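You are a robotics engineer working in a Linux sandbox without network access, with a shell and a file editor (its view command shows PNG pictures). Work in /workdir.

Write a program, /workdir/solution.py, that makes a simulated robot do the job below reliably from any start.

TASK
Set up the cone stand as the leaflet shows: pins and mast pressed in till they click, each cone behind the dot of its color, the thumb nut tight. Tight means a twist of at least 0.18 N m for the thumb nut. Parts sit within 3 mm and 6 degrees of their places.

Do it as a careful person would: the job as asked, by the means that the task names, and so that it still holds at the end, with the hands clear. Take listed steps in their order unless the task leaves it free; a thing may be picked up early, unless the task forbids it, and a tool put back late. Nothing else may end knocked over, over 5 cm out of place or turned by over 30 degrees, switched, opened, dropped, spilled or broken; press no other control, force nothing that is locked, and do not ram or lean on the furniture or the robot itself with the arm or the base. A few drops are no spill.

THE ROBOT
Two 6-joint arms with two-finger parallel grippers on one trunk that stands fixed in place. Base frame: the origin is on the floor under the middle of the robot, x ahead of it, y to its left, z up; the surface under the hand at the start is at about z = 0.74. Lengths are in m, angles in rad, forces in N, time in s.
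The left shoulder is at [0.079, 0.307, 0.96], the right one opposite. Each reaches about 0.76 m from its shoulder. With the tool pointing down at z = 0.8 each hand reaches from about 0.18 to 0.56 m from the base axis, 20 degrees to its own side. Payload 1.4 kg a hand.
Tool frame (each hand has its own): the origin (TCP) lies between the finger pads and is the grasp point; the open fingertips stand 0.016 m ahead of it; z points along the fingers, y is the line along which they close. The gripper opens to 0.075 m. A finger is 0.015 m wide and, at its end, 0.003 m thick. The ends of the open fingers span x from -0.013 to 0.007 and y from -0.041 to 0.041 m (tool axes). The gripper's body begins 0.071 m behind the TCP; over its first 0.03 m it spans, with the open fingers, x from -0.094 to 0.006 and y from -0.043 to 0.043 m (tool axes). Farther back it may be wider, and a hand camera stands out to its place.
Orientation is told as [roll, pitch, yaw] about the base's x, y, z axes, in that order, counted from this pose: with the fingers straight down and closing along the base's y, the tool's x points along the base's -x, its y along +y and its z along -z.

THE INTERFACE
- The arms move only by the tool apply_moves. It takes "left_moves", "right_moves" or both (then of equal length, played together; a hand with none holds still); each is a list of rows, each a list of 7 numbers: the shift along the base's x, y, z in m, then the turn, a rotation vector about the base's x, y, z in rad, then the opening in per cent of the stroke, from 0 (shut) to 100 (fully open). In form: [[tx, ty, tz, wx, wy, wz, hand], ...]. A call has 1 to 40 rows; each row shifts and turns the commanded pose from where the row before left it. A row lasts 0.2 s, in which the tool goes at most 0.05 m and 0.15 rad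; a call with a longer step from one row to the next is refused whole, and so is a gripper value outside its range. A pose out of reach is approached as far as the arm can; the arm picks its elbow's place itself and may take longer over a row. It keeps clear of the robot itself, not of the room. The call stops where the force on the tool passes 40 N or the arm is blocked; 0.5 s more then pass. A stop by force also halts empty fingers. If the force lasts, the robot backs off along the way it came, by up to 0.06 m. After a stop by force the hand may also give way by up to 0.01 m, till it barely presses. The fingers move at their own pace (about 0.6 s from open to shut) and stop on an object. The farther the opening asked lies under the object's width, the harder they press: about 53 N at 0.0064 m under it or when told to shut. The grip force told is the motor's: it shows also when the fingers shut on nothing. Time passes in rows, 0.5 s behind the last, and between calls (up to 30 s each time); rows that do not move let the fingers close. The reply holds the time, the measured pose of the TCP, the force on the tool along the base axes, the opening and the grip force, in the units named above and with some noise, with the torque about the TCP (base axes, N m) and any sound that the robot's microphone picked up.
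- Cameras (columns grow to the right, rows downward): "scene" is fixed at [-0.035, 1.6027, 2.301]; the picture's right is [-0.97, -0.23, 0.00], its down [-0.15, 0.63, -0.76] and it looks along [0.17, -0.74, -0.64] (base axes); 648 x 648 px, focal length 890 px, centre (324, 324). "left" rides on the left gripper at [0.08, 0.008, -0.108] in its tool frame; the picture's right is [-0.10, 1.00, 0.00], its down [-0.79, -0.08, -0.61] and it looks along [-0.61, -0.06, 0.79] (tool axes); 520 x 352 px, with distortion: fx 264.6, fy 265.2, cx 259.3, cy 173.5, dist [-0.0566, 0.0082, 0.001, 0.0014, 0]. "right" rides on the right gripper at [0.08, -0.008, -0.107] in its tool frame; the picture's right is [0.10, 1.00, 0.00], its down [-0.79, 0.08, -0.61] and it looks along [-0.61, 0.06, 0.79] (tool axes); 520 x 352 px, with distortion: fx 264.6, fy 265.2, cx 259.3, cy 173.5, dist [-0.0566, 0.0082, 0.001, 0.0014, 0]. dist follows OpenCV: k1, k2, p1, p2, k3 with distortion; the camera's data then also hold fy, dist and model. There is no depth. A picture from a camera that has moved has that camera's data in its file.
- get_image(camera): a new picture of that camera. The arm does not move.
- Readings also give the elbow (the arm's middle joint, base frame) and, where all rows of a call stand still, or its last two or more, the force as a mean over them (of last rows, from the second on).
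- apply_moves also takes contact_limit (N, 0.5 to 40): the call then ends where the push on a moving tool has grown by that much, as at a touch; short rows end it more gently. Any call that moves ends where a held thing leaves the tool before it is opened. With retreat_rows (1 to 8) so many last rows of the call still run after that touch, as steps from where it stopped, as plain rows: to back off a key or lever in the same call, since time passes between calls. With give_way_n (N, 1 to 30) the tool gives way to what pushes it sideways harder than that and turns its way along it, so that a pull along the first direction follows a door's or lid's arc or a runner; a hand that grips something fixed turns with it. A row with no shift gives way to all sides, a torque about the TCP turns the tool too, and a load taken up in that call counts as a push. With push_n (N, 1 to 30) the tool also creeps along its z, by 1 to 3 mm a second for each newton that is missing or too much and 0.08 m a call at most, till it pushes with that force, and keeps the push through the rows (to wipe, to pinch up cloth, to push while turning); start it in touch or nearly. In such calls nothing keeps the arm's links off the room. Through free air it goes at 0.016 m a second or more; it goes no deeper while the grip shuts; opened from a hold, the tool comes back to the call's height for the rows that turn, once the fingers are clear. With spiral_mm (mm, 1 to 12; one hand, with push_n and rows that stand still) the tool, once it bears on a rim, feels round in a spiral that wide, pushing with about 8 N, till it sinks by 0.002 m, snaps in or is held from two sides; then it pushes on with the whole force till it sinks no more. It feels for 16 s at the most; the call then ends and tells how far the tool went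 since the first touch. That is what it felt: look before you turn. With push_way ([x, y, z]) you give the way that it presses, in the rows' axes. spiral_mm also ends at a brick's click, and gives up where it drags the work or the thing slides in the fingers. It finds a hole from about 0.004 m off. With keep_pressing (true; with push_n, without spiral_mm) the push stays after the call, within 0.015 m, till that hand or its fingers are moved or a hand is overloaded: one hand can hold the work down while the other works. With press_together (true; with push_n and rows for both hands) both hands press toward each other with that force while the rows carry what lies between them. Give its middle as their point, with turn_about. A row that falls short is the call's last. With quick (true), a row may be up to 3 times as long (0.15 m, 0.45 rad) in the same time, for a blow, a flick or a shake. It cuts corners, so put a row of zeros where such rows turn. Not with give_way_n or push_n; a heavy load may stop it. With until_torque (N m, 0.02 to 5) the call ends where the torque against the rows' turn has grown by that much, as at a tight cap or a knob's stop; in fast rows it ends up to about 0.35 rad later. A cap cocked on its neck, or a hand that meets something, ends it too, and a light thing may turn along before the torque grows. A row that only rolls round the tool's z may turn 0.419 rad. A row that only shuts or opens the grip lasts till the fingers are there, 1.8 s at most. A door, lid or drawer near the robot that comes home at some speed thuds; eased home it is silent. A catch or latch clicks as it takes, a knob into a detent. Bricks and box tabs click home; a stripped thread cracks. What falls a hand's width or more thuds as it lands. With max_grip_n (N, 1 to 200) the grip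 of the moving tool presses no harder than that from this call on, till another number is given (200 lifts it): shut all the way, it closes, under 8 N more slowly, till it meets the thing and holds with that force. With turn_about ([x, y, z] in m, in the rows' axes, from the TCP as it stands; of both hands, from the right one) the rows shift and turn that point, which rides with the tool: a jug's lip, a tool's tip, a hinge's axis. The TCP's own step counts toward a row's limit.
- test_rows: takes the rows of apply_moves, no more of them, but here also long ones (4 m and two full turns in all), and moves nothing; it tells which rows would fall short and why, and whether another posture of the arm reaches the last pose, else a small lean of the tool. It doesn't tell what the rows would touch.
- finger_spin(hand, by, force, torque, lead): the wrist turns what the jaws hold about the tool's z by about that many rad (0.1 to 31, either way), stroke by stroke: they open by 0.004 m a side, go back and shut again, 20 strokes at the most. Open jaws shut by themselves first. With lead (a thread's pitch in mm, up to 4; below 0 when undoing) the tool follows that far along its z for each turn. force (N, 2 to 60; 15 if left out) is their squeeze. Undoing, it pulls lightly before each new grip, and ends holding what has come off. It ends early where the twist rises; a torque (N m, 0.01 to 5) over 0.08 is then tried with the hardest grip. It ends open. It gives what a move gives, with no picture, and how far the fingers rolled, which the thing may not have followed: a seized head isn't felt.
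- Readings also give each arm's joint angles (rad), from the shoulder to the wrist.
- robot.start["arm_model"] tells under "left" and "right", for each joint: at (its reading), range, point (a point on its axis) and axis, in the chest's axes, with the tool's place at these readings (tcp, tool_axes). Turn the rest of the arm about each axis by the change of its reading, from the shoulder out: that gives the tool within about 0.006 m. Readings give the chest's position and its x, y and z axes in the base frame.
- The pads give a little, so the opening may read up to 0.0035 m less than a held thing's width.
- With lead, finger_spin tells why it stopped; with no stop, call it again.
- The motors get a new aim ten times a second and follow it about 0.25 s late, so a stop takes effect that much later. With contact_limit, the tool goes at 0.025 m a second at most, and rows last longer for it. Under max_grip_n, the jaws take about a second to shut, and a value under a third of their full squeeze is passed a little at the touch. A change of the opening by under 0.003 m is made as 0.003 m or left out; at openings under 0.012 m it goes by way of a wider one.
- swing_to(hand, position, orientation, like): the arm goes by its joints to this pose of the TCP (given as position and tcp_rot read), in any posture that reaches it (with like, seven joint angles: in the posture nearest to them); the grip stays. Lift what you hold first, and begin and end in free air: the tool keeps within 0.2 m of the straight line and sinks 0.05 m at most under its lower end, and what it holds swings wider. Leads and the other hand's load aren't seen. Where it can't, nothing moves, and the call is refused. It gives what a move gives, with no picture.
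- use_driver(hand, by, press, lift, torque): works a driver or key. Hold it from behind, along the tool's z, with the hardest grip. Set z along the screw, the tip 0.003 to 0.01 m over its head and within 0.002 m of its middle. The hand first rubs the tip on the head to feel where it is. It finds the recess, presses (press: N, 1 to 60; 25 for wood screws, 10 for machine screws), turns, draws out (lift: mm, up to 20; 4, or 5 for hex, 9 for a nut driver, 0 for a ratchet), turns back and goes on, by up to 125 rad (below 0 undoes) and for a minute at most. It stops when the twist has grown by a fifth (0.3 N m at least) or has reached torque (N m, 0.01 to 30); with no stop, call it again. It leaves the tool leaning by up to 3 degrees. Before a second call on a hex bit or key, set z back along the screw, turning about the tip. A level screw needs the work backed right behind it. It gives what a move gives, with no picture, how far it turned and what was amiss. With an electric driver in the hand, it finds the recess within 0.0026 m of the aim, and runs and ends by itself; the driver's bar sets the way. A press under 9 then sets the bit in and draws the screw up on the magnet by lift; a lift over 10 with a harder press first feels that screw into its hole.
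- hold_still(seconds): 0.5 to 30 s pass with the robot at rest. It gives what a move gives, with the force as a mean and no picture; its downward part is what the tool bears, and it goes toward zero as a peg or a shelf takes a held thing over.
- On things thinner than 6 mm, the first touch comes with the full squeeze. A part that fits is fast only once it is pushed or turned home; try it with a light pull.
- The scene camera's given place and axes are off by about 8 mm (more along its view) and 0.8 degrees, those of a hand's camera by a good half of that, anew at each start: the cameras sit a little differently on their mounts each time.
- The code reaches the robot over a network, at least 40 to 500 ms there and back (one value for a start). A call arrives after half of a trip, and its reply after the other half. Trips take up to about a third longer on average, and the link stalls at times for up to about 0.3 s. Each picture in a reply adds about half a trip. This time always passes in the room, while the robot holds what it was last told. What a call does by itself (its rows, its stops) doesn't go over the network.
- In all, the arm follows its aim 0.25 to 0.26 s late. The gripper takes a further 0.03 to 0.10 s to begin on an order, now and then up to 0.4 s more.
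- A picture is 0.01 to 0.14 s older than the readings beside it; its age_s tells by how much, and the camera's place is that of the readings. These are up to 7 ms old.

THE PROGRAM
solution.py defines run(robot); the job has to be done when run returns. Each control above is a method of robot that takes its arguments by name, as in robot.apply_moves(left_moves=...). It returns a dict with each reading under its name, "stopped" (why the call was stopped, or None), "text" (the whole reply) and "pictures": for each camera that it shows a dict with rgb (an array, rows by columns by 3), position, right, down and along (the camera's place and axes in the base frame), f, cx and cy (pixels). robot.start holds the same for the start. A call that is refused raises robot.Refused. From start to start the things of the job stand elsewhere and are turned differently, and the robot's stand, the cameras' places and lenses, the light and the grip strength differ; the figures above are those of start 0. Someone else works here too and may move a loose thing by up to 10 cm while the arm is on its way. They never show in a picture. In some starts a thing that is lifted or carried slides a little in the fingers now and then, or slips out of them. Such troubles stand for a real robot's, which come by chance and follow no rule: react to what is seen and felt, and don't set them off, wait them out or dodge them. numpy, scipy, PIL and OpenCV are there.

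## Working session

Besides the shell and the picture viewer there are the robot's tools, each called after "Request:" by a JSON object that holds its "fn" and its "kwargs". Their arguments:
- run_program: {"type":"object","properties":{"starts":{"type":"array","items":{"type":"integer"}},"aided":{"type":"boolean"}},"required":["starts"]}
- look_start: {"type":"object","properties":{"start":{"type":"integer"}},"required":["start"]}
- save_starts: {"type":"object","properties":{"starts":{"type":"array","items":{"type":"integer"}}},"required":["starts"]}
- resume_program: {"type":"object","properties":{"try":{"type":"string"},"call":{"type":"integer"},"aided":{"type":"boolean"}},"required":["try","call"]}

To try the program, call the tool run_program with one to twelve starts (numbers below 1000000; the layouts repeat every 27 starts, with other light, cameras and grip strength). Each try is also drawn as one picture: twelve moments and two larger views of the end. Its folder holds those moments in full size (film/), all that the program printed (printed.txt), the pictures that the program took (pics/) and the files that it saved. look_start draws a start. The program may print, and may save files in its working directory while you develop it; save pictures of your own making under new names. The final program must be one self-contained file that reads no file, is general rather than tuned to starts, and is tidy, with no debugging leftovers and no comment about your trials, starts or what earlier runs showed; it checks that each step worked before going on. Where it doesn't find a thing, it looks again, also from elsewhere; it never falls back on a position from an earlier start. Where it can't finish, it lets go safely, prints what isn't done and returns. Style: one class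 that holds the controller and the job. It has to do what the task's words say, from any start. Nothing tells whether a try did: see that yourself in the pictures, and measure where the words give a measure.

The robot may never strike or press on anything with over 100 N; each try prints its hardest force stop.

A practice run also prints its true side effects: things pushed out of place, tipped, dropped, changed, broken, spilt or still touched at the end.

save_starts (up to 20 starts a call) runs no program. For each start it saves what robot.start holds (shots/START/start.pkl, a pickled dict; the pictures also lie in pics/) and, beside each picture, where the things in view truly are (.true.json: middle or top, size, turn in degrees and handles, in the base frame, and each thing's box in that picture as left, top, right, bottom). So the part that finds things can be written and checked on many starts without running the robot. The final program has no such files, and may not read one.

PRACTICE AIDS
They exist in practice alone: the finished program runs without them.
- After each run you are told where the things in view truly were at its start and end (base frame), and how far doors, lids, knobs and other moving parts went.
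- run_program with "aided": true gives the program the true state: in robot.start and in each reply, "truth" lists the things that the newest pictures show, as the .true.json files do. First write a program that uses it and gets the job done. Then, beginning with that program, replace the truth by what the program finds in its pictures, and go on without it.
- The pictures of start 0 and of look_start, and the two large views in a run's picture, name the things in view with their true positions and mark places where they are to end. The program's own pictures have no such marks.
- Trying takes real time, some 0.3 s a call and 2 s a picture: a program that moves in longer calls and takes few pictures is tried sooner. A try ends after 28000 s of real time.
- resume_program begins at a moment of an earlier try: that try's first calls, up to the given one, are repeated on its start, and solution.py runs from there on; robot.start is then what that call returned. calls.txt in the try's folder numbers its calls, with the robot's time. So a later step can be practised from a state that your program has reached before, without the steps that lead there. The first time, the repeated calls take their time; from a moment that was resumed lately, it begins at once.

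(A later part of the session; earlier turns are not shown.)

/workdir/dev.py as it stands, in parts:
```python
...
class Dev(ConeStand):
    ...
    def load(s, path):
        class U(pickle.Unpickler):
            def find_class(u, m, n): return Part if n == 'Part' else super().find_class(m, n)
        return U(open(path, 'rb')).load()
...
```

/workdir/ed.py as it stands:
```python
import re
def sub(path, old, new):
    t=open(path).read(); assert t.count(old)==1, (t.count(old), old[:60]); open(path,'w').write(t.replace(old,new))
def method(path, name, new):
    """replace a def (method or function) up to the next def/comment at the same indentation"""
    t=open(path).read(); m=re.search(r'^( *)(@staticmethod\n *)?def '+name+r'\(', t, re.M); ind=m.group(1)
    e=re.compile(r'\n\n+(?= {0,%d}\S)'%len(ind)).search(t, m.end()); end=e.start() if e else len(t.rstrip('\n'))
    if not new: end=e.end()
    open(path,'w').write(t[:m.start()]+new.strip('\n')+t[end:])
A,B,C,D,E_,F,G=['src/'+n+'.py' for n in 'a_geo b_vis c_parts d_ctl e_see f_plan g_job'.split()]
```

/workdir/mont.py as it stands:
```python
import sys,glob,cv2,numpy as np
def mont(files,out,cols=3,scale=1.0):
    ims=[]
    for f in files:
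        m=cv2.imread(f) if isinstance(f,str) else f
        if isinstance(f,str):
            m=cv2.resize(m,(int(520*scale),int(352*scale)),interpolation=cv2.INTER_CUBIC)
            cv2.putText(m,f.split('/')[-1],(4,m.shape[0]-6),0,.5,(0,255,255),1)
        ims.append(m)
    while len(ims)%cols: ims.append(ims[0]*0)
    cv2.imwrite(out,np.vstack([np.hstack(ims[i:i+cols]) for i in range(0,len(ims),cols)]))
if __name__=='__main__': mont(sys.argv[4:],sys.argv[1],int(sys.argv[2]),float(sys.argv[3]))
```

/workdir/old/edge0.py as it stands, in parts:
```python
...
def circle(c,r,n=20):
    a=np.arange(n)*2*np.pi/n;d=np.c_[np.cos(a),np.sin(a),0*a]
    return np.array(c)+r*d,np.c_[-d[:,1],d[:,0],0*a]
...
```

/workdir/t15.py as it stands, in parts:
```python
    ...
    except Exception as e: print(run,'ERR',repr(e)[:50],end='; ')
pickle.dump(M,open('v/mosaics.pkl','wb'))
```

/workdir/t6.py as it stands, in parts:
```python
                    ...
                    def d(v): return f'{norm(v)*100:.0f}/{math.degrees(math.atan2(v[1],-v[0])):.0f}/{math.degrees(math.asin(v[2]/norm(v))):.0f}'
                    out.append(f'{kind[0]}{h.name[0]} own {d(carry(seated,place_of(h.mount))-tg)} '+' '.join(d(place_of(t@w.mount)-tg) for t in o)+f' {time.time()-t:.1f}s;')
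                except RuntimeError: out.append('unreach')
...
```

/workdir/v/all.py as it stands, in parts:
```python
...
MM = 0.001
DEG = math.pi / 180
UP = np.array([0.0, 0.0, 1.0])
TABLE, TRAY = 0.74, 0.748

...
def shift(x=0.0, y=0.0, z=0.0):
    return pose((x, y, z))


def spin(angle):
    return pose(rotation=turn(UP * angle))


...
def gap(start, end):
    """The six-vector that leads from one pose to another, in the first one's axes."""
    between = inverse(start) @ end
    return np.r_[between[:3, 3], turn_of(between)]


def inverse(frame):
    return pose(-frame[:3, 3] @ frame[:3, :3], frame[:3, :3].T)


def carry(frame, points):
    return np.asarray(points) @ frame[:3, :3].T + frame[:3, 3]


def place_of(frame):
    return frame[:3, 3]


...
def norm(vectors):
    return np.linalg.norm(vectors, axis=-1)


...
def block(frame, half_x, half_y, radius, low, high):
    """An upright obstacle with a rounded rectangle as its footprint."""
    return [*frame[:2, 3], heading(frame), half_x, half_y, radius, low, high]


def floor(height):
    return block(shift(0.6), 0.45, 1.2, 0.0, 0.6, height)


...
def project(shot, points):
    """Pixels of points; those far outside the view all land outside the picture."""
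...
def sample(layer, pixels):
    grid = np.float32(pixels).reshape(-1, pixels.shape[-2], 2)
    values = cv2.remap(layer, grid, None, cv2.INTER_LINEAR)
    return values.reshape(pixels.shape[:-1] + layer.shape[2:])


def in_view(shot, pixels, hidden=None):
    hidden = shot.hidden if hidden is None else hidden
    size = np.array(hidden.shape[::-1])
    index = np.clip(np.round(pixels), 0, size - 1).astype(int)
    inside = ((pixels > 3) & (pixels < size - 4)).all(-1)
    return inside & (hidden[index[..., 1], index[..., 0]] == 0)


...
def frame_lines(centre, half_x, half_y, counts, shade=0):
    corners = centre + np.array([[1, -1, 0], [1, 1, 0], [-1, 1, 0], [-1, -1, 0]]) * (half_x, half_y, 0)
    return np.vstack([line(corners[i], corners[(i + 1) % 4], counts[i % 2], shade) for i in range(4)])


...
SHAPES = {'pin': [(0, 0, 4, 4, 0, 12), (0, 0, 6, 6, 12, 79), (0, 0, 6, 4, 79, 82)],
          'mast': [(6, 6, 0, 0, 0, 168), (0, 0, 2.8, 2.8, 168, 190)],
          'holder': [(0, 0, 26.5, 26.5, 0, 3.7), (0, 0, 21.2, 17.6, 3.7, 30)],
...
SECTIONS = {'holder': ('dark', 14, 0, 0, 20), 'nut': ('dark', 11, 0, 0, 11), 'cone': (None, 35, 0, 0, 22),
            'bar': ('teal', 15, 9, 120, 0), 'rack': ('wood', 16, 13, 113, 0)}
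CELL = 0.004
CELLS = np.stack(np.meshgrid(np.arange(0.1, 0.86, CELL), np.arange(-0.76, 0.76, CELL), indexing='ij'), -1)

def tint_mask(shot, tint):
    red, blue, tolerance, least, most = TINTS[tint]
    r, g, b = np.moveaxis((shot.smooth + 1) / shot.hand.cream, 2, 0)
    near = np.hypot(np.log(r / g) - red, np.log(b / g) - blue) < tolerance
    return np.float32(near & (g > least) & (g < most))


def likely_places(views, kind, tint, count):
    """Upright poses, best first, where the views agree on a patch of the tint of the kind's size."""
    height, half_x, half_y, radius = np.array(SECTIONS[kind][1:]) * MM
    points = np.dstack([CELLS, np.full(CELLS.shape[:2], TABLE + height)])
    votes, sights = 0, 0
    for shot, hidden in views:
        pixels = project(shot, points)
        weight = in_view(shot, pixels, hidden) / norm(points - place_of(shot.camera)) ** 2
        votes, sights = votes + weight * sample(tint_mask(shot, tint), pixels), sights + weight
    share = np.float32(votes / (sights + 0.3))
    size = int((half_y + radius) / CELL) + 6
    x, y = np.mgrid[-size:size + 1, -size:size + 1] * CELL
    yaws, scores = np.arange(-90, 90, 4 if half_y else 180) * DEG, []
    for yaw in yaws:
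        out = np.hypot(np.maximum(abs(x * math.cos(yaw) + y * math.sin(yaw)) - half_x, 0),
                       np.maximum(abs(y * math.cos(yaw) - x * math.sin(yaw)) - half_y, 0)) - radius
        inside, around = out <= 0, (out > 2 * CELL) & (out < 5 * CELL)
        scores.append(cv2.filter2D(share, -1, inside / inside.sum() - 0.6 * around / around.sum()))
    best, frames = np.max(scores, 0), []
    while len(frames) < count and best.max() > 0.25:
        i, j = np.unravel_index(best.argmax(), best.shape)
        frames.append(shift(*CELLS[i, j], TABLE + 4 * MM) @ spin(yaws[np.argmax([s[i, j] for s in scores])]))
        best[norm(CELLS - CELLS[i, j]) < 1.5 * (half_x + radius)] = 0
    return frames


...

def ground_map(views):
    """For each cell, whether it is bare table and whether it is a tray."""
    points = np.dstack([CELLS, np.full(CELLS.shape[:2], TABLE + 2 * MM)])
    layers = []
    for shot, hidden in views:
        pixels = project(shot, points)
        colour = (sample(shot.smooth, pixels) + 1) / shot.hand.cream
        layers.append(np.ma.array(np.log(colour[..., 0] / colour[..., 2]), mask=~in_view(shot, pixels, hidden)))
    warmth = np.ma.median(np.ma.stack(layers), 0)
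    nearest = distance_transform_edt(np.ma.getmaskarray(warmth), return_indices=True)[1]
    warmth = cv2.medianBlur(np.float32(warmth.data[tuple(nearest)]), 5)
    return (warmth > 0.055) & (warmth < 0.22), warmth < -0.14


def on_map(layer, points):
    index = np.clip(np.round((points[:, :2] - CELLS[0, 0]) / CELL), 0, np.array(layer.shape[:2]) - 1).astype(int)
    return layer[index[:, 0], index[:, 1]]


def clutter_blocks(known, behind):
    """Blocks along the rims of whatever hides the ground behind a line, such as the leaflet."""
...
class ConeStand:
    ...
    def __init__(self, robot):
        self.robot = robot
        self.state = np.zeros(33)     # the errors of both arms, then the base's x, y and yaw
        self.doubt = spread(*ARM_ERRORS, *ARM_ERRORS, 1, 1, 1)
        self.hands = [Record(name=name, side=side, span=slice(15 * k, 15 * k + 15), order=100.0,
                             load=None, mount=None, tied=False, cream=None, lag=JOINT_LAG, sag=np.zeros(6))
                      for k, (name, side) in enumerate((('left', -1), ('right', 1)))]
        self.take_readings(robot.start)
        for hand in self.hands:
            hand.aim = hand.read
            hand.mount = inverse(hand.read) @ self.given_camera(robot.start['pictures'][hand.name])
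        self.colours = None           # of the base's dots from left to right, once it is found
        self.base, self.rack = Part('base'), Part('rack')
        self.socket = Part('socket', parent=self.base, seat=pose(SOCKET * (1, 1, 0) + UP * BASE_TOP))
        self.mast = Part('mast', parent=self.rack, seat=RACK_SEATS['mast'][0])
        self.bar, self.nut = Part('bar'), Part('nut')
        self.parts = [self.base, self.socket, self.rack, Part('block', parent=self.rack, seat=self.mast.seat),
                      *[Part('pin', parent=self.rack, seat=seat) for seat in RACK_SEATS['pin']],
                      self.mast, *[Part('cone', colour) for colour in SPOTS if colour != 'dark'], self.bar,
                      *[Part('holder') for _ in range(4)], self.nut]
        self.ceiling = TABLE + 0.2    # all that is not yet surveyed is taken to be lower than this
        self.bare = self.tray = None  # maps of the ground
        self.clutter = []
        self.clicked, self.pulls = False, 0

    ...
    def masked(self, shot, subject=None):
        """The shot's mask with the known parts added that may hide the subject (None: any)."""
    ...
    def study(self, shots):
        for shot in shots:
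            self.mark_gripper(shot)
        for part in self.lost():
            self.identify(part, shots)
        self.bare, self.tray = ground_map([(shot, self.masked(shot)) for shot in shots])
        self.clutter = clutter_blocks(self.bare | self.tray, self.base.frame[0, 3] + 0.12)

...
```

View /workdir/v/a.png

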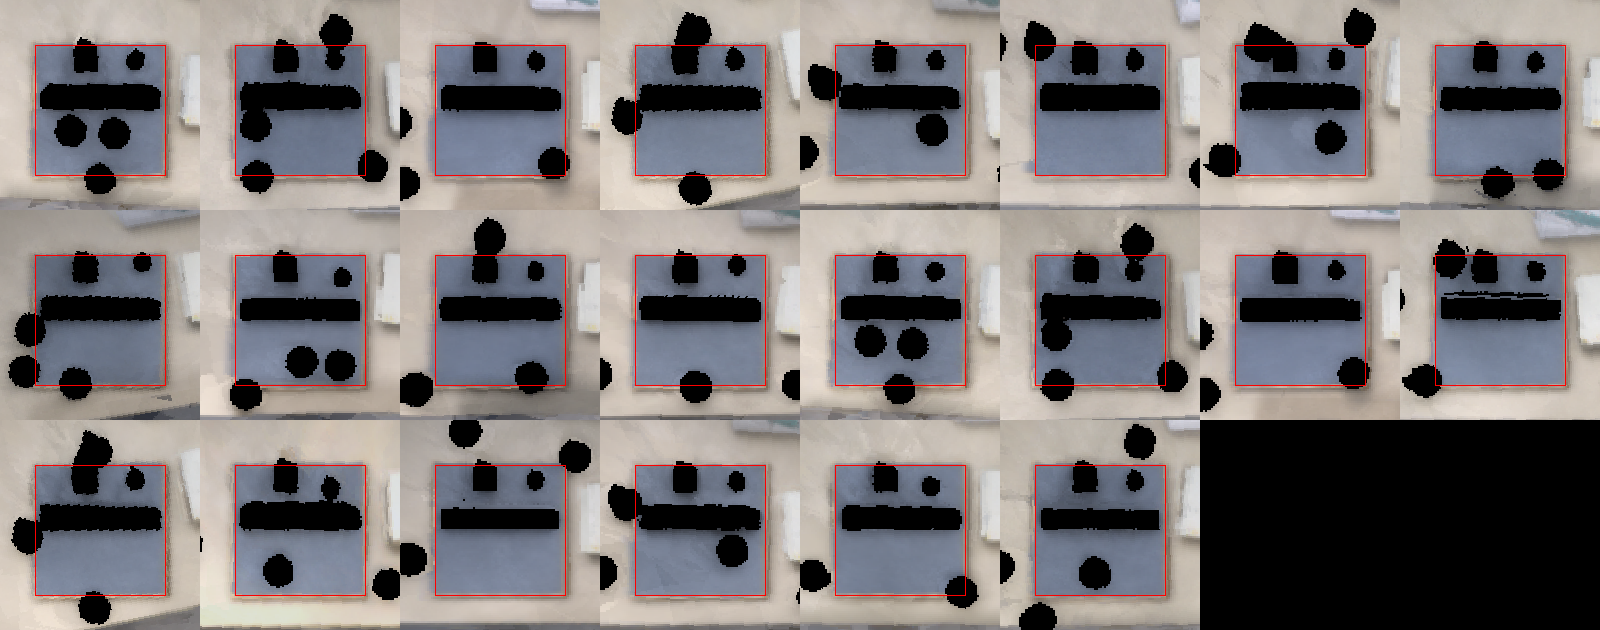

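```bash
cd /workdir; python3 - <<'E'
from ed import *
# ---- shapes, ground
sub(C,"'mast': [(6, 6, 0, 0, 0, 168), (0, 0, 2.8, 2.8, 168, 190)]","'mast': [(6, 6, 0, 0, 0, 169), (0, 0, 2.8, 2.8, 169, 190)]")
method(C,'likely_places','''
def best_patches(layer, half_x, half_y, radius, yaws, count):
    """Poses on the table, best first, where a map of the cells shows a rounded rectangle."""
    size = int((math.hypot(half_x, half_y) + radius) / CELL) + 6
    x, y = np.mgrid[-size:size + 1, -size:size + 1] * CELL
    scores = []
    for yaw in yaws:
        out = np.hypot(np.maximum(abs(x * math.cos(yaw) + y * math.sin(yaw)) - half_x, 0),
                       np.maximum(abs(y * math.cos(yaw) - x * math.sin(yaw)) - half_y, 0)) - radius
        inside, around = out <= 0, (out > 2 * CELL) & (out < 5 * CELL)
        scores.append(cv2.filter2D(np.float32(layer), -1, inside / inside.sum() - 0.6 * around / around.sum()))
    best, frames = np.max(scores, 0), []
    while len(frames) < count and best.max() > 0.25:
        i, j = np.unravel_index(best.argmax(), best.shape)
        frames.append(shift(*CELLS[i, j], TABLE + 4 * MM) @ spin(yaws[np.argmax([s[i, j] for s in scores])]))
        best[norm(CELLS - CELLS[i, j]) < 1.5 * (half_x + radius)] = 0
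    return frames


def likely_places(views, kind, tint, count):
    """Upright poses, best first, where the views agree on a patch of the tint of the kind's size."""
    height, half_x, half_y, radius = np.array(SECTIONS[kind][1:]) * MM
    points = np.dstack([CELLS, np.full(CELLS.shape[:2], TABLE + height)])
    votes, sights = 0, 0
    for shot, hidden in views:
        pixels = project(shot, points)
        weight = in_view(shot, pixels, hidden) / norm(points - place_of(shot.camera)) ** 2
        votes, sights = votes + weight * sample(tint_mask(shot, tint), pixels), sights + weight
    return best_patches(votes / (sights + 0.3), half_x, half_y, radius, np.arange(-90, 90, 4 if half_y else 180) * DEG, count)
''')
method(C,'ground_map','''
def ground_colours(views):
    """The ground's brightness and warmth in each cell, as logarithms."""
    points = np.dstack([CELLS, np.full(CELLS.shape[:2], TRAY)])
    layers = []
    for shot, hidden in views:
        pixels = project(shot, points)
        red, green, blue = np.moveaxis(np.log((sample(shot.smooth, pixels) + 1) / shot.hand.cream), 2, 0)
        layers.append(np.ma.array([green, red - blue], mask=[~in_view(shot, pixels, hidden)] * 2))
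    middle = np.ma.median(np.ma.stack(layers), 0)
    nearest = tuple(distance_transform_edt(np.ma.getmaskarray(middle[0]), return_indices=True)[1])
    return np.dstack([cv2.medianBlur(np.float32(layer.data[nearest]), 5) for layer in middle])


def ground_map(colours, base):
    """The trays' poses and, for each cell, whether it is bare table and whether it is in a tray."""
    around = carry(base, frame_lines(0 * UP, 0.095, 0.16, (20, 10))[:, :3])
    light, warmth = np.moveaxis(colours - np.median(on_map(colours, around), 0), 2, 0)
    trays = best_patches(warmth < -0.18, TRAY_HALF, TRAY_HALF, 0, np.arange(-30, 31) * DEG, 2)
    points = np.dstack([CELLS, np.zeros(CELLS.shape[:2])])
    out = np.min([np.ones(light.shape)] + [abs(carry(inverse(tray), points)[..., :2]).max(-1) - TRAY_HALF
                                           for tray in trays], 0)
    alike, steps = np.exp(-(light / 0.4) ** 2 - (warmth / 0.1) ** 2), []
    for slope in np.linspace(-0.2, 0.2, 41):
        depth = CELLS[..., 0] + slope * CELLS[..., 1]
        for edge in np.arange(0.13, base[0, 3] - 0.04, CELL):
            band = (abs(depth - edge) < 4 * CELL) & (abs(CELLS[..., 1]) < 0.5) & (out > 0.01)
            steps.append(((alike[band] - 0.4) @ np.sign(depth[band] - edge), slope, edge))
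    _, slope, edge = max(steps)
    bare = (abs(warmth) < 0.075) & (CELLS[..., 0] + slope * CELLS[..., 1] > edge) & (out > 0.008)
    return trays, bare, out < 0


def rim_blocks(tray):
    return [block(tray @ spin(k * math.pi / 2) @ shift(TRAY_HALF + 2 * MM), 2 * MM, TRAY_HALF, 0, TABLE, RIM)
            for k in range(4)]
''')
sub(A,'TABLE, TRAY = 0.74, 0.748','TABLE, TRAY, RIM = 0.74, 0.748, 0.755   # heights of the table, a tray\'s floor and its rim')
sub(C,'CELL = 0.004\n','TRAY_HALF, CELL = 0.13, 0.004\n')
sub(E_,'''        self.bare, self.tray = ground_map([(shot, self.masked(shot)) for shot in shots])
''','''        colours = ground_colours([(shot, self.masked(shot)) for shot in shots])
        trays, self.bare, self.tray = ground_map(colours, self.base.frame)
        self.rims = [floor(TABLE)] + [rim for tray in trays for rim in rim_blocks(tray)]
''')
sub(D,'        self.clutter = []\n','        self.clutter, self.rims = [], []\n')
E
cat > t16.py <<'E'
from off import *
M=pickle.load(open('v/mosaics.pkl','rb'));ims=[]
for run,(m,b,r) in M.items():
    f=np.dstack([np.log(m[...,1]),np.log(m[...,0]/m[...,2])]);nr=tuple(distance_transform_edt(np.isnan(f[...,0]),return_indices=True)[1])
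    col=np.dstack([cv2.medianBlur(np.float32(f[...,k][nr]),5) for k in(0,1)]);t=time.time()
    trays,bare,tray=ground_map(col,b);g=gap(r@shift(-.02),min(trays,key=lambda t:norm(t[:2,3]-r[:2,3])));print(run[:3],run[9:],len(trays),g[:2]*1000,round(g[5]/DEG,1),f'{time.time()-t:.1f}s',end=' | ')
    im=np.uint8(np.clip(np.nan_to_num(m)[...,::-1]*200,0,255)).copy()
    for mask,c in((bare,(0,255,0)),(tray,(0,0,255))): im[(cv2.dilate(np.uint8(mask),np.ones((3,3)))>0)&~mask]=c
    for bl in clutter_blocks(bare|tray,b[0,3]+.12): cv2.circle(im,(int((bl[1]+.76)/CELL),int((bl[0]-.1)/CELL)),4,(255,0,255),1)
    im=im[::-1,::-1].copy();cv2.putText(im,run[9:],(4,16),0,.6,(0,255,255),2);ims.append(im)
mont(ims[2:],'v/a.png',4)
E
python3 -W ignore t16.py
```

```text
017 0 2 [3.  3.5] -0.1 1.6s | 017 1 2 [-0.5  0.8] 1.8 1.6s | 018 10 2 [-1.1  1.8] -0.7 1.3s | 018 13 2 [0.1 0.8] 0.3 1.7s | 018 2 2 [1.2 1.8] 1.1 1.3s | 018 21 2 [1.8 2.2] -0.7 1.5s | 018 23 2 [4.6 3.1] -0.5 1.5s | 018 26 2 [-1.5  7.1] 0.1 1.1s | 018 3 2 [1.5 9.8] -0.9 1.1s | 018 5 2 [-0.2  2.2] 2.1 1.1s | 018 6 2 [1.1 2.9] 0.6 1.1s | 018 9 2 [1.  0.7] 0.2 1.3s | 024 0 2 [2.7 5.8] 0.2 1.3s | 024 1 2 [4.9 1. ] 0.5 1.4s | 024 10 2 [ 2.3 -0.4] 0.8 1.2s | 024 12 2 [1.8 3.8] 0.5 1.4s | 024 13 2 [0.2 5. ] 0.4 1.8s | 024 14 2 [0.6 4.6] 0.1 1.8s | 024 16 2 [4.3 4.3] 0.1 1.3s | 024 2 2 [-0.1  4.9] 0.7 1.2s | 024 7 2 [ 3.8 -0. ] 0.2 1.5s | 024 8 2 [-0.8  4. ] -0.8 1.2s | 
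```

View /workdir/v/a.png

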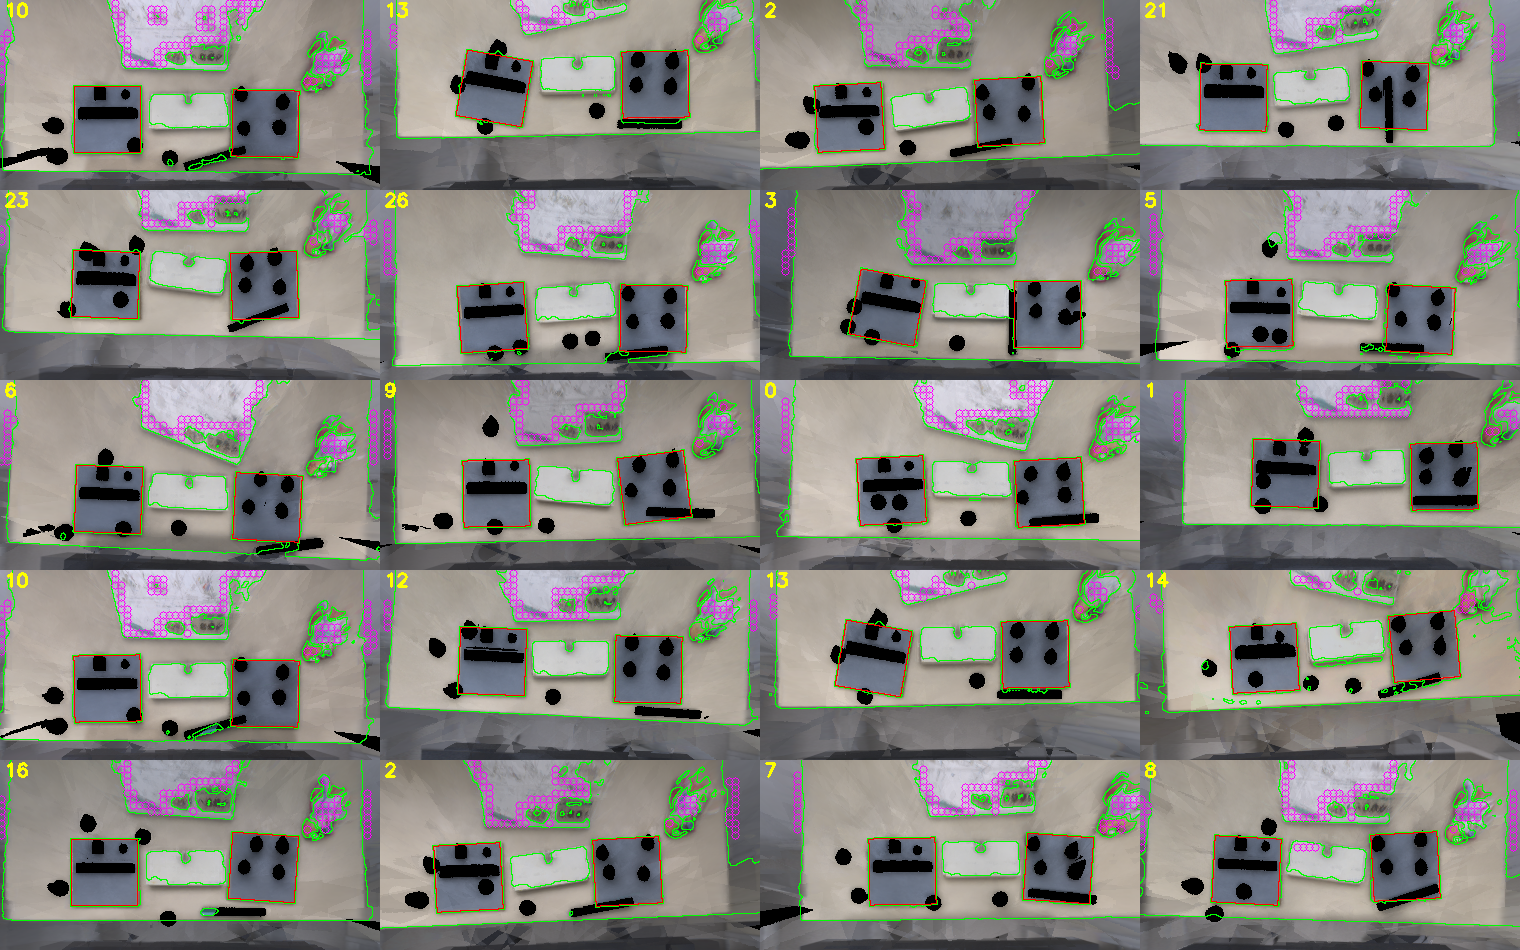

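```bash
cd /workdir; ls; wc -l src/*.py
```

```text
__pycache__
a2.py
a3.py
a4.py
a5.py
a6.py
cal.pkl
cam.py
dev.py
dump.py
dump.txt
dump2.py
e1.py
e2.py
ed.py
kin.py
lg.sh
lib.py
mk.sh
mont.py
off.py
old
pics
runs
shots
shots.py
sm.py
solution.py
src
start0
t1.py
t10.py
t11.py
t12.py
t13.py
t14.py
t15.py
t16.py
t2.py
t3.py
t4.py
t5.py
t6.py
t7.py
t8.py
t9.py
v
vw.py
x1.py
x2.py
x3.py
xl.py
   252 src/a_geo.py
   318 src/b_vis.py
   312 src/c_parts.py
   409 src/d_ctl.py
   221 src/e_see.py
   161 src/f_plan.py
   365 src/g_job.py
  2038 total
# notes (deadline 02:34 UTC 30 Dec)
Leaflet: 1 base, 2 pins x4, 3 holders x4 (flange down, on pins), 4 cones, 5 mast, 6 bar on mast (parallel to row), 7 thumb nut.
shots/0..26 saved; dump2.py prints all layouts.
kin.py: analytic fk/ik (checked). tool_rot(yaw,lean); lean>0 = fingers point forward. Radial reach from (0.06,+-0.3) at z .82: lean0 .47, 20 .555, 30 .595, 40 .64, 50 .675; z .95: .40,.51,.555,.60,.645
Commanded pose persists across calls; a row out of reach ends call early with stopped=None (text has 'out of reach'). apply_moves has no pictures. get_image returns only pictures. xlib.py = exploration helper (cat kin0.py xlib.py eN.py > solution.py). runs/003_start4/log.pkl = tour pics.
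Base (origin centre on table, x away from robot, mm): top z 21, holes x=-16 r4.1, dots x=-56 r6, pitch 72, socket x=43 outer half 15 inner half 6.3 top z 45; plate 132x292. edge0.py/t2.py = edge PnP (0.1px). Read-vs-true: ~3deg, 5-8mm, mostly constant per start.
runs/004_start6,11/log.pkl: finger pics (tag finger) + calibration poses (tag cal). Base is loose & may be moved by 'someone' early (start 11: +55mm).
Joints: backlash-like deadband mrad ~[5,14,11,11,9,8]; decaying dither (8 rows, 1.5x) gives ~0.7mm. Real time ~0.7 s per sim s, 2 starts ran in parallel.
'arm would meet the other arm' also cuts a call short (cmd pose then = where it got to).
```

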